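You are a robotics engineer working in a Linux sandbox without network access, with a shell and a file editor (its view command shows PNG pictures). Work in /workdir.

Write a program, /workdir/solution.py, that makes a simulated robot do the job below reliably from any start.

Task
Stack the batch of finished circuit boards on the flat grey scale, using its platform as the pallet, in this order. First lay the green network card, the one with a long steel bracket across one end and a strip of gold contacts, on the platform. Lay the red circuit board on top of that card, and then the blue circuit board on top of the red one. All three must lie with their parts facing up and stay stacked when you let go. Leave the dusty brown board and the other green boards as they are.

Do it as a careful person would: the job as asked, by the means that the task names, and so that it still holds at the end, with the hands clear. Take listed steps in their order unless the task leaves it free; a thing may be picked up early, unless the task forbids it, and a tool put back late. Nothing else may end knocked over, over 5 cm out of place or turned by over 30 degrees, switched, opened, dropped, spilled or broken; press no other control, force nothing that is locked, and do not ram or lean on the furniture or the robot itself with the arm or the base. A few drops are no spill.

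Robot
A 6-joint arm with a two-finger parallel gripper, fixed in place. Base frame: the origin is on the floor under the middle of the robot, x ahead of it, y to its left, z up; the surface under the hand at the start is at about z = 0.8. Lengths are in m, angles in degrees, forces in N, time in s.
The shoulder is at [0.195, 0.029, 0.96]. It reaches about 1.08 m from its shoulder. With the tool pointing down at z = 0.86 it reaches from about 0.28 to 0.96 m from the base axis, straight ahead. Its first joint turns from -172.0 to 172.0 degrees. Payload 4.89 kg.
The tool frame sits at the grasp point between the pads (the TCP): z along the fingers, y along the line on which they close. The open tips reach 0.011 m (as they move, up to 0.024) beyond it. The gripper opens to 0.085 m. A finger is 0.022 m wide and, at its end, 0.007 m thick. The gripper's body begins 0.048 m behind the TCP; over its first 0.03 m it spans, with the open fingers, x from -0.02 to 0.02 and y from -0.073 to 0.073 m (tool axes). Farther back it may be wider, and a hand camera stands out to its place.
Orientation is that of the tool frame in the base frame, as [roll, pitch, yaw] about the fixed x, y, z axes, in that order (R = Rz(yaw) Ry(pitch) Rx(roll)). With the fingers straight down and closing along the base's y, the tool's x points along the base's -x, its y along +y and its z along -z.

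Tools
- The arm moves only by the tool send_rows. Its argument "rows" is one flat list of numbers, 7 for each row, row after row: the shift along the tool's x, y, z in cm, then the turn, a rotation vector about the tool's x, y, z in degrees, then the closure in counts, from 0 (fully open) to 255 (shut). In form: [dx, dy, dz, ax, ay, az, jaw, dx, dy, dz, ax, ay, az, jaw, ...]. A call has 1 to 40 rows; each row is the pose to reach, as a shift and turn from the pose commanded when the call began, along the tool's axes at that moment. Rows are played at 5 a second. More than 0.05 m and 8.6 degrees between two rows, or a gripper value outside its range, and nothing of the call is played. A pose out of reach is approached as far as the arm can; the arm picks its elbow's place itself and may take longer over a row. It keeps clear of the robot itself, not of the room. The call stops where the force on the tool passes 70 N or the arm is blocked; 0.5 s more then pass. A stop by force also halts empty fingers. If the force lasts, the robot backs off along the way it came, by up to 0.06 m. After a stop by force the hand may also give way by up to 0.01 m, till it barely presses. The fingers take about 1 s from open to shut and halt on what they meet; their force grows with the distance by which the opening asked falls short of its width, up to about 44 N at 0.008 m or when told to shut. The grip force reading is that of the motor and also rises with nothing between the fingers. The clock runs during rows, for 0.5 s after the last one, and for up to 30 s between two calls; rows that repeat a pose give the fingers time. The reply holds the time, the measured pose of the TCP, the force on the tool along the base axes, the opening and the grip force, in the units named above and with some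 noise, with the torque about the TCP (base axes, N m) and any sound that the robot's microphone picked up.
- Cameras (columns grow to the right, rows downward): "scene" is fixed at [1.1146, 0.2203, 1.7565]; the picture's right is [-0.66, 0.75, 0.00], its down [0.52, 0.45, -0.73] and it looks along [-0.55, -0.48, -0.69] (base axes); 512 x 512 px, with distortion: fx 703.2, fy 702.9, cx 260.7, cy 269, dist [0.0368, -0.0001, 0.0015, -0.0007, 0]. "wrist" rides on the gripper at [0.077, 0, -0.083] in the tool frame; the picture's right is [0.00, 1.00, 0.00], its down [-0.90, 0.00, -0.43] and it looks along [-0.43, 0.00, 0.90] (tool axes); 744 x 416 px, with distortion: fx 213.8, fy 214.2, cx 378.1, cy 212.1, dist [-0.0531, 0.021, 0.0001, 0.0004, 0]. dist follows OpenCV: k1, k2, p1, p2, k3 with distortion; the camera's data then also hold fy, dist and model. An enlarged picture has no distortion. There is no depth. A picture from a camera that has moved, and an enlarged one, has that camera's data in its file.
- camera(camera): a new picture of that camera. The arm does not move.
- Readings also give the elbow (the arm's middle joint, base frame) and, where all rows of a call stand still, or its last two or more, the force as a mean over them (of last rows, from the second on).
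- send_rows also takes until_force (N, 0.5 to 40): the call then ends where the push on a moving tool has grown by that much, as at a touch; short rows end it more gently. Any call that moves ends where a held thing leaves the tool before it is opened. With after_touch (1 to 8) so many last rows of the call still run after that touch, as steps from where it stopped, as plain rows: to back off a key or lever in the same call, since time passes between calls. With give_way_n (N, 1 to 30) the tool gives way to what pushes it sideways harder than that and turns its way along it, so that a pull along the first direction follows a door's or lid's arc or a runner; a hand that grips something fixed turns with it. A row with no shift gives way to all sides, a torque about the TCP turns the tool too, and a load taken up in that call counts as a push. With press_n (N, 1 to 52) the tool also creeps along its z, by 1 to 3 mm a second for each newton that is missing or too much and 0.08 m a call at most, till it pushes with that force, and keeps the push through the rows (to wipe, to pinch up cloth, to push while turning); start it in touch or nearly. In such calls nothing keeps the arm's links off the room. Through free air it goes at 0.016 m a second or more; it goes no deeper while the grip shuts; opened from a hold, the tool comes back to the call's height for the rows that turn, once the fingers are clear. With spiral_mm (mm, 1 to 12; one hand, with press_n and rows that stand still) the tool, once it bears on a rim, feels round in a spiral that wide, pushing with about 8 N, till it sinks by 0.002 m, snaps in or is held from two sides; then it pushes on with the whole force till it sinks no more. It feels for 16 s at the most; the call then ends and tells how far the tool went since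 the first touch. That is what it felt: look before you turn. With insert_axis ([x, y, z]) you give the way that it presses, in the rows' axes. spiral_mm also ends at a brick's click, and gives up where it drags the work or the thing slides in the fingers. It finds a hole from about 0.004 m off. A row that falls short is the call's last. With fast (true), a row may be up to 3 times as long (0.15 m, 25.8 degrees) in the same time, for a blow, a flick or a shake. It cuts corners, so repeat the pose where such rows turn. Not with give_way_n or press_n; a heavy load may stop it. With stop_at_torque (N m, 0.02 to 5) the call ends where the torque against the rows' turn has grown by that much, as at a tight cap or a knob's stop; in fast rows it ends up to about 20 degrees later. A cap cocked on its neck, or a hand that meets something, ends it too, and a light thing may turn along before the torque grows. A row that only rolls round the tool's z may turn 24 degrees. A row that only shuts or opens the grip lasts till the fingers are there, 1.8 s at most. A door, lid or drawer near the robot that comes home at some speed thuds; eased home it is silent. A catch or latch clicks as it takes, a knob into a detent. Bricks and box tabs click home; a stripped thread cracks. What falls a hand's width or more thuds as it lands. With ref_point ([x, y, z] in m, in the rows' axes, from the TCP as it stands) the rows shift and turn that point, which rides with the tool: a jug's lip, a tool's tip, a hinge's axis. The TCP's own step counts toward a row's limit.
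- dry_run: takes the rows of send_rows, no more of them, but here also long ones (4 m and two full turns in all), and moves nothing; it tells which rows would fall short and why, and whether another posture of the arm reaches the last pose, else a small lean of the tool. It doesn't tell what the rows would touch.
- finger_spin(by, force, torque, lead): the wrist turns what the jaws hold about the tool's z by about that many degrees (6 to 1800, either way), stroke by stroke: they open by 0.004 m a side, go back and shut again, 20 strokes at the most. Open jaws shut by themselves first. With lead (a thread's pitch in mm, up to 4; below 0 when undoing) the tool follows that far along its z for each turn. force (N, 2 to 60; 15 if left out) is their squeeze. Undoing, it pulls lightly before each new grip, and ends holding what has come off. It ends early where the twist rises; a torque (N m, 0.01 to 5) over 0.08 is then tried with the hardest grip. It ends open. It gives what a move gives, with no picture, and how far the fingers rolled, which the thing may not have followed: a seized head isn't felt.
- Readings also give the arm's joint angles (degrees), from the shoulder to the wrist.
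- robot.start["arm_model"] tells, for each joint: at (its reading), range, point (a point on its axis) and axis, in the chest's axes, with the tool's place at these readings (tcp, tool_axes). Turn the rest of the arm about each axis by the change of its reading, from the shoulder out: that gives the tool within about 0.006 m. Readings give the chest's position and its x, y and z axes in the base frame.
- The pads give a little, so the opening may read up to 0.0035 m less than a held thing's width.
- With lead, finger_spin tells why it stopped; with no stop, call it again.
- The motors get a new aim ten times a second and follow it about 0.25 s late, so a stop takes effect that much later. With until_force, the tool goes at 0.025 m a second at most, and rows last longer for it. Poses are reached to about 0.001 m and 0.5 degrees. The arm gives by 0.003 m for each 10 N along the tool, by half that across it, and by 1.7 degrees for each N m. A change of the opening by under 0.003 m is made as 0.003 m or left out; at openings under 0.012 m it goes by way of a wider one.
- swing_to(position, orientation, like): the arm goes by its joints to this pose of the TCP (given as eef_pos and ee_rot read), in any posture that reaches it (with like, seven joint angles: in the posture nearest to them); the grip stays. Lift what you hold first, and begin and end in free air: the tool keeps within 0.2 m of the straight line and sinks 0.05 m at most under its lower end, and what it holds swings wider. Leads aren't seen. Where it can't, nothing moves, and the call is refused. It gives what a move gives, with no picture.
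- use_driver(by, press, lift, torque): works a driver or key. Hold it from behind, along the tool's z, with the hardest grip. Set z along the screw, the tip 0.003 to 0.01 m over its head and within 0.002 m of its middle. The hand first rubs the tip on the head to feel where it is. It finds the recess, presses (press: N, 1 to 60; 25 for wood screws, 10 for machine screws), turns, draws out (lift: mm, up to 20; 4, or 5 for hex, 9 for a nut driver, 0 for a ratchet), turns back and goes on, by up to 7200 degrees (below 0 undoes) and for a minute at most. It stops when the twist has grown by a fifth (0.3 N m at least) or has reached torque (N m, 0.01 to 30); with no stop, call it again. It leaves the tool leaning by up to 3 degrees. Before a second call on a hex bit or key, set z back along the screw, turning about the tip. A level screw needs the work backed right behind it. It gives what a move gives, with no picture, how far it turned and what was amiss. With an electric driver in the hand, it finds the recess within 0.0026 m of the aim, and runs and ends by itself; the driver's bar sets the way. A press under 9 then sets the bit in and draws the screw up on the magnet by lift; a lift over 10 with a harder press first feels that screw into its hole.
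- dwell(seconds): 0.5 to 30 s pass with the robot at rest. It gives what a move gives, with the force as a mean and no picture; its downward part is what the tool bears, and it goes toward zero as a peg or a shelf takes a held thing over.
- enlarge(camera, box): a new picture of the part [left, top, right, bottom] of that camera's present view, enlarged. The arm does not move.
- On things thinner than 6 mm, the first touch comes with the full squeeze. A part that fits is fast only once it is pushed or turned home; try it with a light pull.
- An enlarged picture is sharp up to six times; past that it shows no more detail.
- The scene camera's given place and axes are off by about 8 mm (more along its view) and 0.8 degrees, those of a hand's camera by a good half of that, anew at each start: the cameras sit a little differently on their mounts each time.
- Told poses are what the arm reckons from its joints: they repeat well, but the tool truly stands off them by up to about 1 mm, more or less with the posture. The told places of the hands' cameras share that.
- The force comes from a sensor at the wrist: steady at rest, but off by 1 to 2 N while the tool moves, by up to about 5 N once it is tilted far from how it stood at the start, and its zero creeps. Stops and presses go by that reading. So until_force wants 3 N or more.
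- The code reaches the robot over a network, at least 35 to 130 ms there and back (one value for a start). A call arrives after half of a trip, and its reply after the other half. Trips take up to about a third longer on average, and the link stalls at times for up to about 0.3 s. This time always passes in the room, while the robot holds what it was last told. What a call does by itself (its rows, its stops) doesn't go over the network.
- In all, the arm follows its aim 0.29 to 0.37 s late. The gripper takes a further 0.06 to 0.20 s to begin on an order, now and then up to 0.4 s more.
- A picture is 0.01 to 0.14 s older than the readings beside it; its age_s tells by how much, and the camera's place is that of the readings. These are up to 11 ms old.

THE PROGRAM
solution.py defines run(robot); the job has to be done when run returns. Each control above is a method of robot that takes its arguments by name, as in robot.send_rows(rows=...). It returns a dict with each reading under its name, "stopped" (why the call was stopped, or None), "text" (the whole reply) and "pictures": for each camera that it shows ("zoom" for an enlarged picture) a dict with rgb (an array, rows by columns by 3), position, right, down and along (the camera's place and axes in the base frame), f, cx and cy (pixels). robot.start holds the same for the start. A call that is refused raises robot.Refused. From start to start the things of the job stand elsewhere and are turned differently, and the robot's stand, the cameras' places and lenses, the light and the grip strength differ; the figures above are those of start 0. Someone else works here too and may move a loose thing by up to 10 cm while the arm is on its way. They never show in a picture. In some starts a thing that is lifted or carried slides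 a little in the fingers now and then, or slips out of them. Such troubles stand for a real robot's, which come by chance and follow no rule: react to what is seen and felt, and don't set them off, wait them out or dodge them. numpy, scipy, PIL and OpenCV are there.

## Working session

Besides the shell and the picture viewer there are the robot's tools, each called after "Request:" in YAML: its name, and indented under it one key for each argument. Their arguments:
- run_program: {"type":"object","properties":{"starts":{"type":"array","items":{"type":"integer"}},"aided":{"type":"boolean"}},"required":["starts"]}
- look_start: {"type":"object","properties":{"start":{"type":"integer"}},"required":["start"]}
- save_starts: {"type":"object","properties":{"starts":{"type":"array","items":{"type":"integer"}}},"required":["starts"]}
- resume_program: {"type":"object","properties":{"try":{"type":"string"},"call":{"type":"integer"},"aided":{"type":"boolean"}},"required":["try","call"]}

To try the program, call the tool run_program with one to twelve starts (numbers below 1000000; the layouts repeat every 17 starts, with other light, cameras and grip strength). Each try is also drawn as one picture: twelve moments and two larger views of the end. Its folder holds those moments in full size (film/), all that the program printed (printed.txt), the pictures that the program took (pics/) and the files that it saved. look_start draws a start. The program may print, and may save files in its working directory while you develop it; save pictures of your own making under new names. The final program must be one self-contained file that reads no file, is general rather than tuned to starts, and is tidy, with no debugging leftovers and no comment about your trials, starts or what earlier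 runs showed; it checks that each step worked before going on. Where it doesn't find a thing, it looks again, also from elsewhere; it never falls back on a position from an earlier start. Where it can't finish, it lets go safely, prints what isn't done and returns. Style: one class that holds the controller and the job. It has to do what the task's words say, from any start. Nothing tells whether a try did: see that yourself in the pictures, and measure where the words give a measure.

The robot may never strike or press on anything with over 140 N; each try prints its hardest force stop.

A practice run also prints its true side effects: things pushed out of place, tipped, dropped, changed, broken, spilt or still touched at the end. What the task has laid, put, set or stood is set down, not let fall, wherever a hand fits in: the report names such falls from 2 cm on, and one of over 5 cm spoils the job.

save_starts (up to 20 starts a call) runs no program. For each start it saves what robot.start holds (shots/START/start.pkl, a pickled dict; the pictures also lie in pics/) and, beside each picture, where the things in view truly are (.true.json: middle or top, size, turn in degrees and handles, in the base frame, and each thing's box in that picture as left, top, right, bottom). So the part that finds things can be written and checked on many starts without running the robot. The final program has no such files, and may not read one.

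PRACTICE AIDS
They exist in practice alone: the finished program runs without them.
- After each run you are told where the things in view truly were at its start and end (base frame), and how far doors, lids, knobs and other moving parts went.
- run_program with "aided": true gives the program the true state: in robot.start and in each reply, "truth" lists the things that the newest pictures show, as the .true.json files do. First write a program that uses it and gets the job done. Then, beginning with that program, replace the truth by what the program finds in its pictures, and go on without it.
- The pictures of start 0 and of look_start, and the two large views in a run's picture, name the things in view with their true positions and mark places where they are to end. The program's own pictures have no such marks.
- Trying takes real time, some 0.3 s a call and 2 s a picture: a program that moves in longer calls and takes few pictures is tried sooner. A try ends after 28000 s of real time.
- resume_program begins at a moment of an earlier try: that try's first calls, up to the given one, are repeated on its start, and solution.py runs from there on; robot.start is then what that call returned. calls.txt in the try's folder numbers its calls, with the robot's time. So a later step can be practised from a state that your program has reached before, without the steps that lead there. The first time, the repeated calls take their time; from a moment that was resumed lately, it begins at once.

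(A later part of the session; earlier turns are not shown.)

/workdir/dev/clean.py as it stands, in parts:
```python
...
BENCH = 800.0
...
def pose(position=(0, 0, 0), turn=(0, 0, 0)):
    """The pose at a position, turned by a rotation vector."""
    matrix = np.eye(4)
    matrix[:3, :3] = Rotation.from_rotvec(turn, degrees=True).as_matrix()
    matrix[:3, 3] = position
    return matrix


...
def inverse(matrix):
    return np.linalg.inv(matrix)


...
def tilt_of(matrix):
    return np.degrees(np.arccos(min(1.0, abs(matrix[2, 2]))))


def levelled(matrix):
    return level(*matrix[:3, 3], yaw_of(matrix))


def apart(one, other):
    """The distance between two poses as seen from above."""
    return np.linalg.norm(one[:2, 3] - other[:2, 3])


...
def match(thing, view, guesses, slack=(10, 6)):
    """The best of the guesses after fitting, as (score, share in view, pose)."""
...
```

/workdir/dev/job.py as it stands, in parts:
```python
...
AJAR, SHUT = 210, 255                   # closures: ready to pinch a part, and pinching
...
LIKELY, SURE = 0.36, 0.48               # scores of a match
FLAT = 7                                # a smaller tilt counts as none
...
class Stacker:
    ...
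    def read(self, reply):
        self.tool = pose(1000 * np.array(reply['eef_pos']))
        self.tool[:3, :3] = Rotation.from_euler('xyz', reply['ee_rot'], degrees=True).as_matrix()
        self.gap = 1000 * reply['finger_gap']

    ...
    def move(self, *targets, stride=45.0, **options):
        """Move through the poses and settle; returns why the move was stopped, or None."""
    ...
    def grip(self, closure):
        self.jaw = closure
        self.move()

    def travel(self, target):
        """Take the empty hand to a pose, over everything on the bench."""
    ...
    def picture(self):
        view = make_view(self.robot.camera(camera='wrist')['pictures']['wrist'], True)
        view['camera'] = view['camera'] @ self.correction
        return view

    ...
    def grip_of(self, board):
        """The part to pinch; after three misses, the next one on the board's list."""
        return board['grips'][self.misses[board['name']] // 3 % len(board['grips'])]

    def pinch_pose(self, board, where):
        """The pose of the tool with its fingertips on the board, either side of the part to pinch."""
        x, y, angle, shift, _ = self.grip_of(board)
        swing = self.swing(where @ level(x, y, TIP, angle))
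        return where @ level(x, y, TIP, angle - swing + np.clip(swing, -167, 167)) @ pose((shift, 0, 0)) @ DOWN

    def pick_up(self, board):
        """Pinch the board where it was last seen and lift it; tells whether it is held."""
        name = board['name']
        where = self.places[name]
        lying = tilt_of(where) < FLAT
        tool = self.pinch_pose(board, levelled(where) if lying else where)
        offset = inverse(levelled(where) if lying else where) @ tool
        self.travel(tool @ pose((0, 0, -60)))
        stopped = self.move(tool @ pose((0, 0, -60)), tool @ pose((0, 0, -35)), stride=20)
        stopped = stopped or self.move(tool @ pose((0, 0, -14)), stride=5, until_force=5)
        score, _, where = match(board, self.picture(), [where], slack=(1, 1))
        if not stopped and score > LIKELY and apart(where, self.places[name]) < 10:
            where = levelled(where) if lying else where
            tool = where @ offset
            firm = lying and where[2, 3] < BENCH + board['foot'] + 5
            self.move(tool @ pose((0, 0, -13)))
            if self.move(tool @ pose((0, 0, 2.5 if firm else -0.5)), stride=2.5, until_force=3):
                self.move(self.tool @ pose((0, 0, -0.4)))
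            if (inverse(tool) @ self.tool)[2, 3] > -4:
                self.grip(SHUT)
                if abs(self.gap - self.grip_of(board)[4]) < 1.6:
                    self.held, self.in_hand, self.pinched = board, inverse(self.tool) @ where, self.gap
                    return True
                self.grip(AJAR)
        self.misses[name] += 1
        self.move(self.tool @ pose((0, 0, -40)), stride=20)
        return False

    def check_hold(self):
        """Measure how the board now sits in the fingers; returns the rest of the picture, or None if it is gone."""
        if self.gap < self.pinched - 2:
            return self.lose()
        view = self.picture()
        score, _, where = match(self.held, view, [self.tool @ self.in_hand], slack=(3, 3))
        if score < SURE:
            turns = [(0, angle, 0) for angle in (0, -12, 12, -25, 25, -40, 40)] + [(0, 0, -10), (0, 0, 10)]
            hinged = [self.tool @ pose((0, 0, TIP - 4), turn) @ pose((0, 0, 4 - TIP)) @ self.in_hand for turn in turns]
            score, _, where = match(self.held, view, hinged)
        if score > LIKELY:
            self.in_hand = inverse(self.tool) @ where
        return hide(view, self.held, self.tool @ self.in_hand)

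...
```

Request:
run_program:
  starts: [4,5,7,1]
  aided: true

```text
start 4: the program ran to its end; ended at 397 s after 188 calls; force stops 0; side effects: none; picture: runs/021_start4/film.png
truly, at the start (base frame, m): network card middle [0.749, -0.385, 0.811], turned -137.0 degrees; parts scale pan top [0.423, -0.239, 0.818], turned -135.0 degrees; donor board middle [0.12, -0.514, 0.805], turned 77.0 degrees; blue circuit board middle [0.359, -0.725, 0.805], turned -25.0 degrees; cell contact slider middle [0.383, -0.537, 0.839], slid to 0.0 (shut 0.0, open 0.007); cell tester load key middle [0.36, -0.585, 0.828], slid to -0.0 (shut 0.0, open 0.002); cell tester middle [0.385, -0.576, 0.821], turned -135.0 degrees; aa battery middle [0.307, -0.627, 0.807], turned -45.0 degrees; aa battery middle [0.287, -0.647, 0.807], turned -45.0 degrees; aa battery middle [0.267, -0.667, 0.807], turned -45.0 degrees; used cell box middle [0.472, -0.653, 0.821], turned -135.0 degrees; board with two cracked joints middle [0.209, -0.753, 0.805], turned -131.0 degrees; board preheater power switch middle [0.543, -0.724, 0.851], slid to 0.0 (shut 0.0, open 0.012); brown circuit board middle [0.283, -0.827, 0.805], turned -135.0 degrees; black wire middle [0.579, -0.414, 0.808]; blue wire middle [0.573, -0.404, 0.804]
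truly, at the end (base frame, m): network card middle [0.422, -0.247, 0.827], turned 45.0 degrees; parts scale pan top [0.423, -0.239, 0.818], turned -135.0 degrees; donor board middle [0.416, -0.226, 0.836], turned 135.0 degrees; blue circuit board middle [0.417, -0.225, 0.846], turned 135.0 degrees; parts scale middle [0.41, -0.226, 0.809], turned -135.0 degrees; parts scale tare button middle [0.31, -0.204, 0.819], slid to -0.0 (shut 0.0, open 0.002); tin signal modulator middle [0.591, -0.368, 0.813], turned -143.0 degrees; red wire middle [0.576, -0.388, 0.803]; orange wire middle [0.582, -0.392, 0.805]; 20-pin memory chip marked 006 middle [0.64, -0.285, 0.805], turned -147.0 degrees; blue wire middle [0.573, -0.404, 0.804]; 20-pin memory chip marked 005 middle [0.646, -0.293, 0.805], turned -157.0 degrees; black wire middle [0.586, -0.404, 0.807]; black wire middle [0.579, -0.414, 0.808]; 16-pin memory chip middle [0.654, -0.305, 0.805], turned -143.0 degrees; slot cover middle [0.65, -0.335, 0.805], turned -104.0 degrees
truly, parts that move: cell contact slider slides from 0 (shut) to 7 (open) mm: 0 at the start, 0 to 0 on the way, 0 at the end; cell tester load key slides from 0 (shut) to 2 (open) mm: -0 at the start, -0 to -0 on the way, -0 at the end; board preheater power switch slides from 0 (shut) to 12 (open) mm: 0 at the start, 0 to 0 on the way, 0 at the end; parts scale tare button slides from 0 (shut) to 2 (open) mm: -0 at the start, -0 to -0 on the way, -0 at the end; sprung cell contact slides from 0 (shut) to 4 (open) mm: -0 at the start, -0 to -0 on the way, -0 at the end; fume fan power switch slides from 0 (shut) to 12 (open) mm: 0 at the start, 0 to 0 on the way, 0 at the end

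start 5: the program ran to its end; ended at 265 s after 115 calls; force stops 0; side effects: none; picture: runs/021_start5/film.png
truly, at the start (base frame, m): network card middle [0.82, -0.385, 0.811], turned -137.0 degrees; parts scale pan top [0.494, -0.239, 0.818], turned -135.0 degrees; donor board middle [0.285, -0.366, 0.805], turned -81.0 degrees; blue circuit board middle [0.435, -0.739, 0.805], turned -135.0 degrees; aa battery middle [0.338, -0.667, 0.807], turned -45.0 degrees; solder reel middle [0.184, -0.799, 0.812], turned -127.0 degrees; aa battery middle [0.358, -0.647, 0.807], turned -45.0 degrees; aa battery middle [0.377, -0.627, 0.807], turned -45.0 degrees; board with two cracked joints middle [0.279, -0.753, 0.805], turned -131.0 degrees; brass tip cleaner middle [0.136, -0.85, 0.81], turned -135.0 degrees; cell tester load key middle [0.431, -0.585, 0.828], slid to -0.0 (shut 0.0, open 0.002); cell contact slider middle [0.453, -0.537, 0.839], slid to 0.0 (shut 0.0, open 0.007); cell tester middle [0.456, -0.576, 0.821], turned -135.0 degrees
truly, at the end (base frame, m): network card middle [0.493, -0.246, 0.827], turned 46.0 degrees; parts scale pan top [0.494, -0.239, 0.818], turned -135.0 degrees; donor board middle [0.486, -0.224, 0.836], turned -45.0 degrees; blue circuit board middle [0.486, -0.224, 0.846], turned 136.0 degrees; parts scale middle [0.481, -0.226, 0.809], turned -135.0 degrees; parts scale tare button middle [0.381, -0.204, 0.819], slid to -0.0 (shut 0.0, open 0.002); tin signal modulator middle [0.661, -0.368, 0.813], turned -143.0 degrees; red wire middle [0.647, -0.388, 0.803]; orange wire middle [0.652, -0.392, 0.805]; 20-pin memory chip marked 006 middle [0.71, -0.285, 0.805], turned -147.0 degrees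; blue wire middle [0.643, -0.404, 0.804]; 20-pin memory chip marked 005 middle [0.717, -0.293, 0.805], turned -157.0 degrees; black wire middle [0.657, -0.404, 0.807]; black wire middle [0.65, -0.414, 0.808]; 16-pin memory chip middle [0.724, -0.305, 0.805], turned -143.0 degrees; slot cover middle [0.72, -0.335, 0.805], turned -104.0 degrees
truly, parts that move: cell tester load key slides from 0 (shut) to 2 (open) mm: -0 at the start, -0 to -0 on the way, -0 at the end; cell contact slider slides from 0 (shut) to 7 (open) mm: 0 at the start, 0 to 0 on the way, 0 at the end; parts scale tare button slides from 0 (shut) to 2 (open) mm: -0 at the start, -0 to -0 on the way, -0 at the end; board preheater power switch slides from 0 (shut) to 12 (open) mm: 0 at the start, 0 to 0 on the way, 0 at the end; fan rotor turns from 0 (shut) to 360 (open) degrees: -0 at the start, -0 to -0 on the way, -0 at the end; sprung cell contact slides from 0 (shut) to 4 (open) mm: -0 at the start, -0 to -0 on the way, -0 at the end; fume fan power switch slides from 0 (shut) to 12 (open) mm: 0 at the start, 0 to 0 on the way, 0 at the end

start 7: the program ran to its end; ended at 282 s after 120 calls; force stops 0; side effects: none; picture: runs/021_start7/film.png
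truly, at the start (base frame, m): network card middle [0.82, -0.385, 0.811], turned -137.0 degrees; parts scale pan top [0.494, -0.239, 0.818], turned -135.0 degrees; donor board middle [0.359, -0.431, 0.805], turned -32.0 degrees; blue circuit board middle [0.435, -0.739, 0.805], turned -135.0 degrees; parts scale middle [0.481, -0.226, 0.809], turned -135.0 degrees; 20-pin memory chip marked 006 middle [0.71, -0.285, 0.805], turned -147.0 degrees; edge connector adapter middle [0.743, -0.246, 0.804], turned -140.0 degrees; 20-pin memory chip marked 005 middle [0.717, -0.293, 0.805], turned -157.0 degrees; 16-pin memory chip middle [0.724, -0.305, 0.805], turned -143.0 degrees; clear relay middle [0.771, -0.287, 0.812], turned -128.0 degrees; tin signal modulator middle [0.661, -0.368, 0.813], turned -143.0 degrees; jumper board middle [0.802, -0.212, 0.811], turned -118.0 degrees; slot cover middle [0.72, -0.335, 0.805], turned -104.0 degrees; nylon plug middle [0.752, -0.334, 0.808], turned -111.0 degrees; red wire middle [0.647, -0.388, 0.803]; small zip bag middle [0.72, -0.364, 0.803], turned -134.0 degrees
truly, at the end (base frame, m): network card middle [0.495, -0.241, 0.827], turned 46.0 degrees; parts scale pan top [0.494, -0.239, 0.818], turned -135.0 degrees; donor board middle [0.489, -0.221, 0.836], turned -45.0 degrees; blue circuit board middle [0.49, -0.221, 0.846], turned 136.0 degrees; parts scale middle [0.481, -0.226, 0.809], turned -135.0 degrees; parts scale tare button middle [0.381, -0.204, 0.819], slid to -0.0 (shut 0.0, open 0.002); tin signal modulator middle [0.661, -0.368, 0.813], turned -143.0 degrees; red wire middle [0.647, -0.388, 0.803]; 20-pin memory chip marked 006 middle [0.71, -0.285, 0.805], turned -147.0 degrees; orange wire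 middle [0.652, -0.392, 0.805]; blue wire middle [0.643, -0.404, 0.804]; 20-pin memory chip marked 005 middle [0.717, -0.293, 0.805], turned -157.0 degrees; black wire middle [0.657, -0.404, 0.807]; black wire middle [0.65, -0.414, 0.808]; 16-pin memory chip middle [0.724, -0.305, 0.805], turned -143.0 degrees; slot cover middle [0.72, -0.335, 0.805], turned -104.0 degrees
truly, parts that move: cell tester load key slides from 0 (shut) to 2 (open) mm: -0 at the start, -0 to -0 on the way, -0 at the end; cell contact slider slides from 0 (shut) to 7 (open) mm: 0 at the start, 0 to 0 on the way, 0 at the end; sprung cell contact slides from 0 (shut) to 4 (open) mm: -0 at the start, -0 to -0 on the way, -0 at the end; parts scale tare button slides from 0 (shut) to 2 (open) mm: -0 at the start, -0 to -0 on the way, -0 at the end; board preheater power switch slides from 0 (shut) to 12 (open) mm: 0 at the start, 0 to 0 on the way, 0 at the end; fan rotor turns from 0 (shut) to 360 (open) degrees: -0 at the start, -0 to -0 on the way, -0 at the end

start 1: the program ran to its end; ended at 227 s after 93 calls; force stops 0; side effects: none; picture: runs/021_start1/film.png
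truly, at the start (base frame, m): network card middle [0.785, -0.42, 0.811], turned -137.0 degrees; parts scale pan top [0.458, -0.274, 0.818], turned -135.0 degrees; donor board middle [0.173, -0.436, 0.805], turned 49.0 degrees; blue circuit board middle [0.407, -0.75, 0.805], turned 141.0 degrees; parts scale middle [0.446, -0.262, 0.809], turned -135.0 degrees; edge connector adapter middle [0.708, -0.281, 0.804], turned -140.0 degrees; 20-pin memory chip marked 006 middle [0.675, -0.32, 0.805], turned -147.0 degrees; jumper board middle [0.767, -0.248, 0.811], turned -118.0 degrees; 20-pin memory chip marked 005 middle [0.682, -0.329, 0.805], turned -157.0 degrees; 16-pin memory chip middle [0.689, -0.341, 0.805], turned -143.0 degrees; clear relay middle [0.735, -0.322, 0.812], turned -128.0 degrees; parts scale tare button middle [0.346, -0.24, 0.819], slid to -0.0 (shut 0.0, open 0.002); tin signal modulator middle [0.626, -0.403, 0.813], turned -143.0 degrees; slot cover middle [0.685, -0.371, 0.805], turned -104.0 degrees; nylon plug middle [0.716, -0.369, 0.808], turned -111.0 degrees; printer port bracket middle [0.817, -0.282, 0.813], turned -127.0 degrees
truly, at the end (base frame, m): network card middle [0.458, -0.281, 0.827], turned 46.0 degrees; parts scale pan top [0.458, -0.274, 0.818], turned -135.0 degrees; donor board middle [0.452, -0.26, 0.836], turned -45.0 degrees; blue circuit board middle [0.452, -0.26, 0.846], turned 135.0 degrees; parts scale middle [0.446, -0.262, 0.809], turned -135.0 degrees; parts scale tare button middle [0.346, -0.24, 0.819], slid to -0.0 (shut 0.0, open 0.002); tin signal modulator middle [0.626, -0.403, 0.813], turned -143.0 degrees; red wire middle [0.611, -0.423, 0.803]; 20-pin memory chip marked 006 middle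 [0.675, -0.32, 0.805], turned -147.0 degrees; orange wire middle [0.617, -0.428, 0.805]; blue wire middle [0.608, -0.439, 0.804]; 20-pin memory chip marked 005 middle [0.682, -0.329, 0.805], turned -157.0 degrees; black wire middle [0.622, -0.44, 0.807]; black wire middle [0.614, -0.45, 0.808]; 16-pin memory chip middle [0.689, -0.341, 0.805], turned -143.0 degrees; slot cover middle [0.685, -0.371, 0.805], turned -104.0 degrees
truly, parts that move: parts scale tare button slides from 0 (shut) to 2 (open) mm: -0 at the start, -0 to -0 on the way, -0 at the end; cell contact slider slides from 0 (shut) to 7 (open) mm: 0 at the start, 0 to 0 on the way, 0 at the end; cell tester load key slides from 0 (shut) to 2 (open) mm: -0 at the start, -0 to -0 on the way, -0 at the end; sprung cell contact slides from 0 (shut) to 4 (open) mm: -0 at the start, -0 to -0 on the way, -0 at the end; board preheater power switch slides from 0 (shut) to 12 (open) mm: 0 at the start, 0 to 0 on the way, 0 at the end; fume fan power switch slides from 0 (shut) to 12 (open) mm: 0 at the start, 0 to 0 on the way, 0 at the end
```

```bash
cd /workdir && dev/sum 021
```

```text
== 021_start1
 22.6 c13 cal [-2.3 3.1 -3.2] [ 0.09 0.32 -0.17] 1442
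 73.9 c18 pick_up network card
110.0 c43 >> The network card lies on the scale.
134.8 c45 pick_up red board
165.0 c67 >> The red board lies on the network card.
188.2 c69 pick_up blue board
224.7 c92 >> The blue board lies on the red board.
226.8 c93 cpu 89
== 021_start4
 23.2 c13 cal [ 5.4 -0.9 9.6] [-0.21 0.2 0.23] 553
 75.2 c17 pick_up network card
114.3 c42 >> The network card lies on the scale.
140.4 c44 pick_up red board
146.7 c48 match red v48 1 0.15 0.79 (119.2 -514.5 802.3 y73.8 t2.2) dT(27.2 48.5 y-1.2; z805 t0)
151.3 c51 match red v51 1 0.09 1.00 (120.9 -513.3 801.8 y72.2 t3.6) dT(28.9 49.7 y-2.8; z805 t0)
156.9 c53 pick_up red board
171.9 c63 match red v63 1 0.79 0.74 (89.6 -559.8 845.0 y70.2 t3.7) dT(0.6 0.2 y0.2; z848 t4)
171.9 c63 hand change [ 2.6 3.2 -3.2] [-0.2 -3.7 -5.4]
175.5 c64 rows 21 z873.7 F 0.2 gap 0.0 e commanded pose is now the measured one 
176.6 c65 >> The red board slipped out of the fingers.
181.3 c69 match red v69 1 0.09 1.00 (220.5 -495.4 794.1 y1.8 t3.2) dT(29.5 31.6 y-22.2; z805 t0)
186.9 c71 pick_up red board
201.4 c80 rows 6 z871.9 F -0.3 gap 0.0 e commanded pose is now the measured one 
201.4 c80 >> The red board slipped out of the fingers.
211.2 c85 pick_up red board
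229.1 c96 rows 19 z862.6 F 0.2 gap 0.0 e commanded pose is now the measured one 
230.2 c97 >> The red board slipped out of the fingers.
235.1 c101 match red v101 1 -0.06 1.00 (288.4 -399.7 803.2 y86.2 t3.7) dT(29.4 36.3 y13.2; z805 t0)
241.3 c103 pick_up red board
261.9 c114 rows 12 z862.9 F 0.7 gap 0.0 e commanded pose is now the measured one 
263.0 c115 >> The red board slipped out of the fingers.
268.0 c119 match red v119 1 -0.05 1.00 (290.4 -399.7 805.3 y91.4 t4.9) dT(26.4 41.3 y16.4; z805 t0)
274.2 c121 pick_up red board
305.4 c143 >> The red board lies on the network card.
330.8 c146 pick_up blue board
353.4 c158 rows 18 z873.7 F 0.4 gap 0.0 e commanded pose is now the measured one 
354.6 c159 >> The blue board slipped out of the fingers.
359.2 c163 match blue v163 1 -0.01 1.00 (312.6 -390.8 798.4 y105.4 t6.5) dT(30.6 47.2 y18.4; z805 t0)
364.3 c165 pick_up blue board
394.7 c187 >> The blue board lies on the red board.
397.0 c188 cpu 114
== 021_start5
 22.8 c13 cal [3.2 4.4 0.9] [-0.04 -0.13 0.02] 217
 74.8 c18 pick_up network card
112.4 c43 >> The network card lies on the scale.
138.6 c45 pick_up red board
144.3 c49 match red v49 1 0.07 0.85 (294.1 -370.2 801.9 y-61.4 t1.7) dT(-40.9 52.8 y18.6; z805 t0)
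148.2 c52 match red v52 1 0.01 1.00 (284.6 -366.6 798.1 y-82.5 t2.0) dT(-50.4 56.4 y-2.5; z805 t0)
153.6 c54 pick_up red board
183.8 c76 >> The red board lies on the network card.
206.4 c78 pick_up blue board
220.4 c87 rows 6 z872.0 F -0.61 gap 0.0 e commanded pose is now the measured one 
220.4 c87 >> The blue board slipped out of the fingers.
225.1 c91 pick_up blue board
252.9 c106 match blue v106 1 0.85 0.61 (485.3 -223.6 869.2 y134.0 t3.1) dT(0.3 0.4 y0.0; z872 t4)
254.4 c108 match blue v108 1 0.85 0.61 (486.4 -223.6 849.3 y135.3 t3.5) dT(0.4 0.4 y0.3; z852 t4)
263.0 c114 >> The blue board lies on the red board.
265.3 c115 cpu 95
== 021_start7
 24.4 c13 cal [-2.4 -4.2 4. ] [0.39 0.01 0.2 ] 1164
 76.3 c18 pick_up network card
 91.6 c28 hand change [ 0.2 -0.1 -1.5] [-4. 0.7 0.3]
100.0 c31 match netw v31 1 0.68 0.51 (495.0 -241.7 841.0 y140.1 t14.4) dT(2.0 2.3 y-0.9; z847 t12)
100.0 c31 hand change [ 0.3 0.4 -3.1] [-6. 9.3 6.2]
102.3 c33 match netw v33 1 0.80 0.51 (495.7 -242.2 840.0 y134.5 t1.4) dT(1.7 2.8 y-0.5; z847 t4)
104.0 c35 match netw v35 1 0.80 0.51 (495.0 -242.0 827.1 y135.1 t0.2) dT(1.0 3.0 y-0.9; z834 t4)
117.1 c43 >> The network card lies on the scale.
141.2 c45 pick_up red board
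147.5 c49 match red v49 1 0.03 0.80 (372.9 -430.0 802.3 y-7.0 t1.3) dT(-57.1 -47.0 y24.0; z805 t0)
151.8 c52 match red v52 1 0.00 1.00 (362.1 -427.2 806.4 y-28.8 t2.2) dT(-67.9 -44.2 y2.2; z805 t0)
156.8 c54 pick_up red board
188.3 c76 >> The red board lies on the network card.
211.8 c78 pick_up blue board
236.0 c90 rows 21 z866.9 F 0.2 gap 0.0 e commanded pose is now the measured one 
237.3 c91 >> The blue board slipped out of the fingers.
242.2 c95 match blue v95 1 0.00 1.00 (376.2 -403.3 801.4 y143.2 t4.4) dT(28.2 43.7 y-1.8; z805 t0)
247.2 c97 pick_up blue board
279.6 c119 >> The blue board lies on the red board.
282.1 c120 cpu 95
```

```bash
cd /workdir && python - <<'EOF'
s=open('dev/job.py').read()
def body(start,end,new):
    global s
    a=s.index(start); b=s.index(end); s=s[:a]+new+s[b:]
body("    def pick_up(self","    def check_hold(",'''    def confirm(self, board, where):
        """The board's pose from a new picture if it is still about there, else None."""
        score, _, found = match(board, self.picture(), [where], slack=(1, 1))
        if score < LIKELY or apart(found, where) > 10:
            return None
        return levelled(found) if tilt_of(where) < FLAT else found

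    def close_in(self, board, where):
        """Bring the fingers down onto the board, astride the part to pinch; returns the board's pose or None."""
        tool = self.pinch_pose(board, where)
        offset = inverse(where) @ tool
        self.travel(tool @ pose((0, 0, -60)))
        if (self.move(tool @ pose((0, 0, -60)), tool @ pose((0, 0, -35)), stride=20)
                or self.move(tool @ pose((0, 0, -14)), stride=5, until_force=5)):
            return None
        where = self.confirm(board, where)
        if where is None:
            return None
        tool = where @ offset
        firm = tilt_of(where) < FLAT and where[2, 3] < BENCH + board['foot'] + 5
        self.move(tool @ pose((0, 0, -13)))
        if self.move(tool @ pose((0, 0, 2.5 if firm else -0.5)), stride=2.5, until_force=3):
            self.move(self.tool @ pose((0, 0, -0.4)))
        return where if (inverse(tool) @ self.tool)[2, 3] > -4 else None

    def pick_up(self, board):
        """Pinch the board where it was last seen; tells whether it is held."""
        where = self.places[board['name']]
        where = self.close_in(board, levelled(where) if tilt_of(where) < FLAT else where)
        if where is not None:
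            self.grip(SHUT)
            where = self.confirm(board, where) if abs(self.gap - self.grip_of(board)[4]) < 1.6 else None
            if where is not None:
                self.held, self.in_hand, self.pinched = board, inverse(self.tool) @ where, self.gap
                return True
            self.grip(AJAR)
        self.misses[board['name']] += 1
        self.move(self.tool @ pose((0, 0, -40)), stride=20)
        return False

''')
open('dev/job.py','w').write(s)
EOF
dev/build
```

```text
(no output)
```

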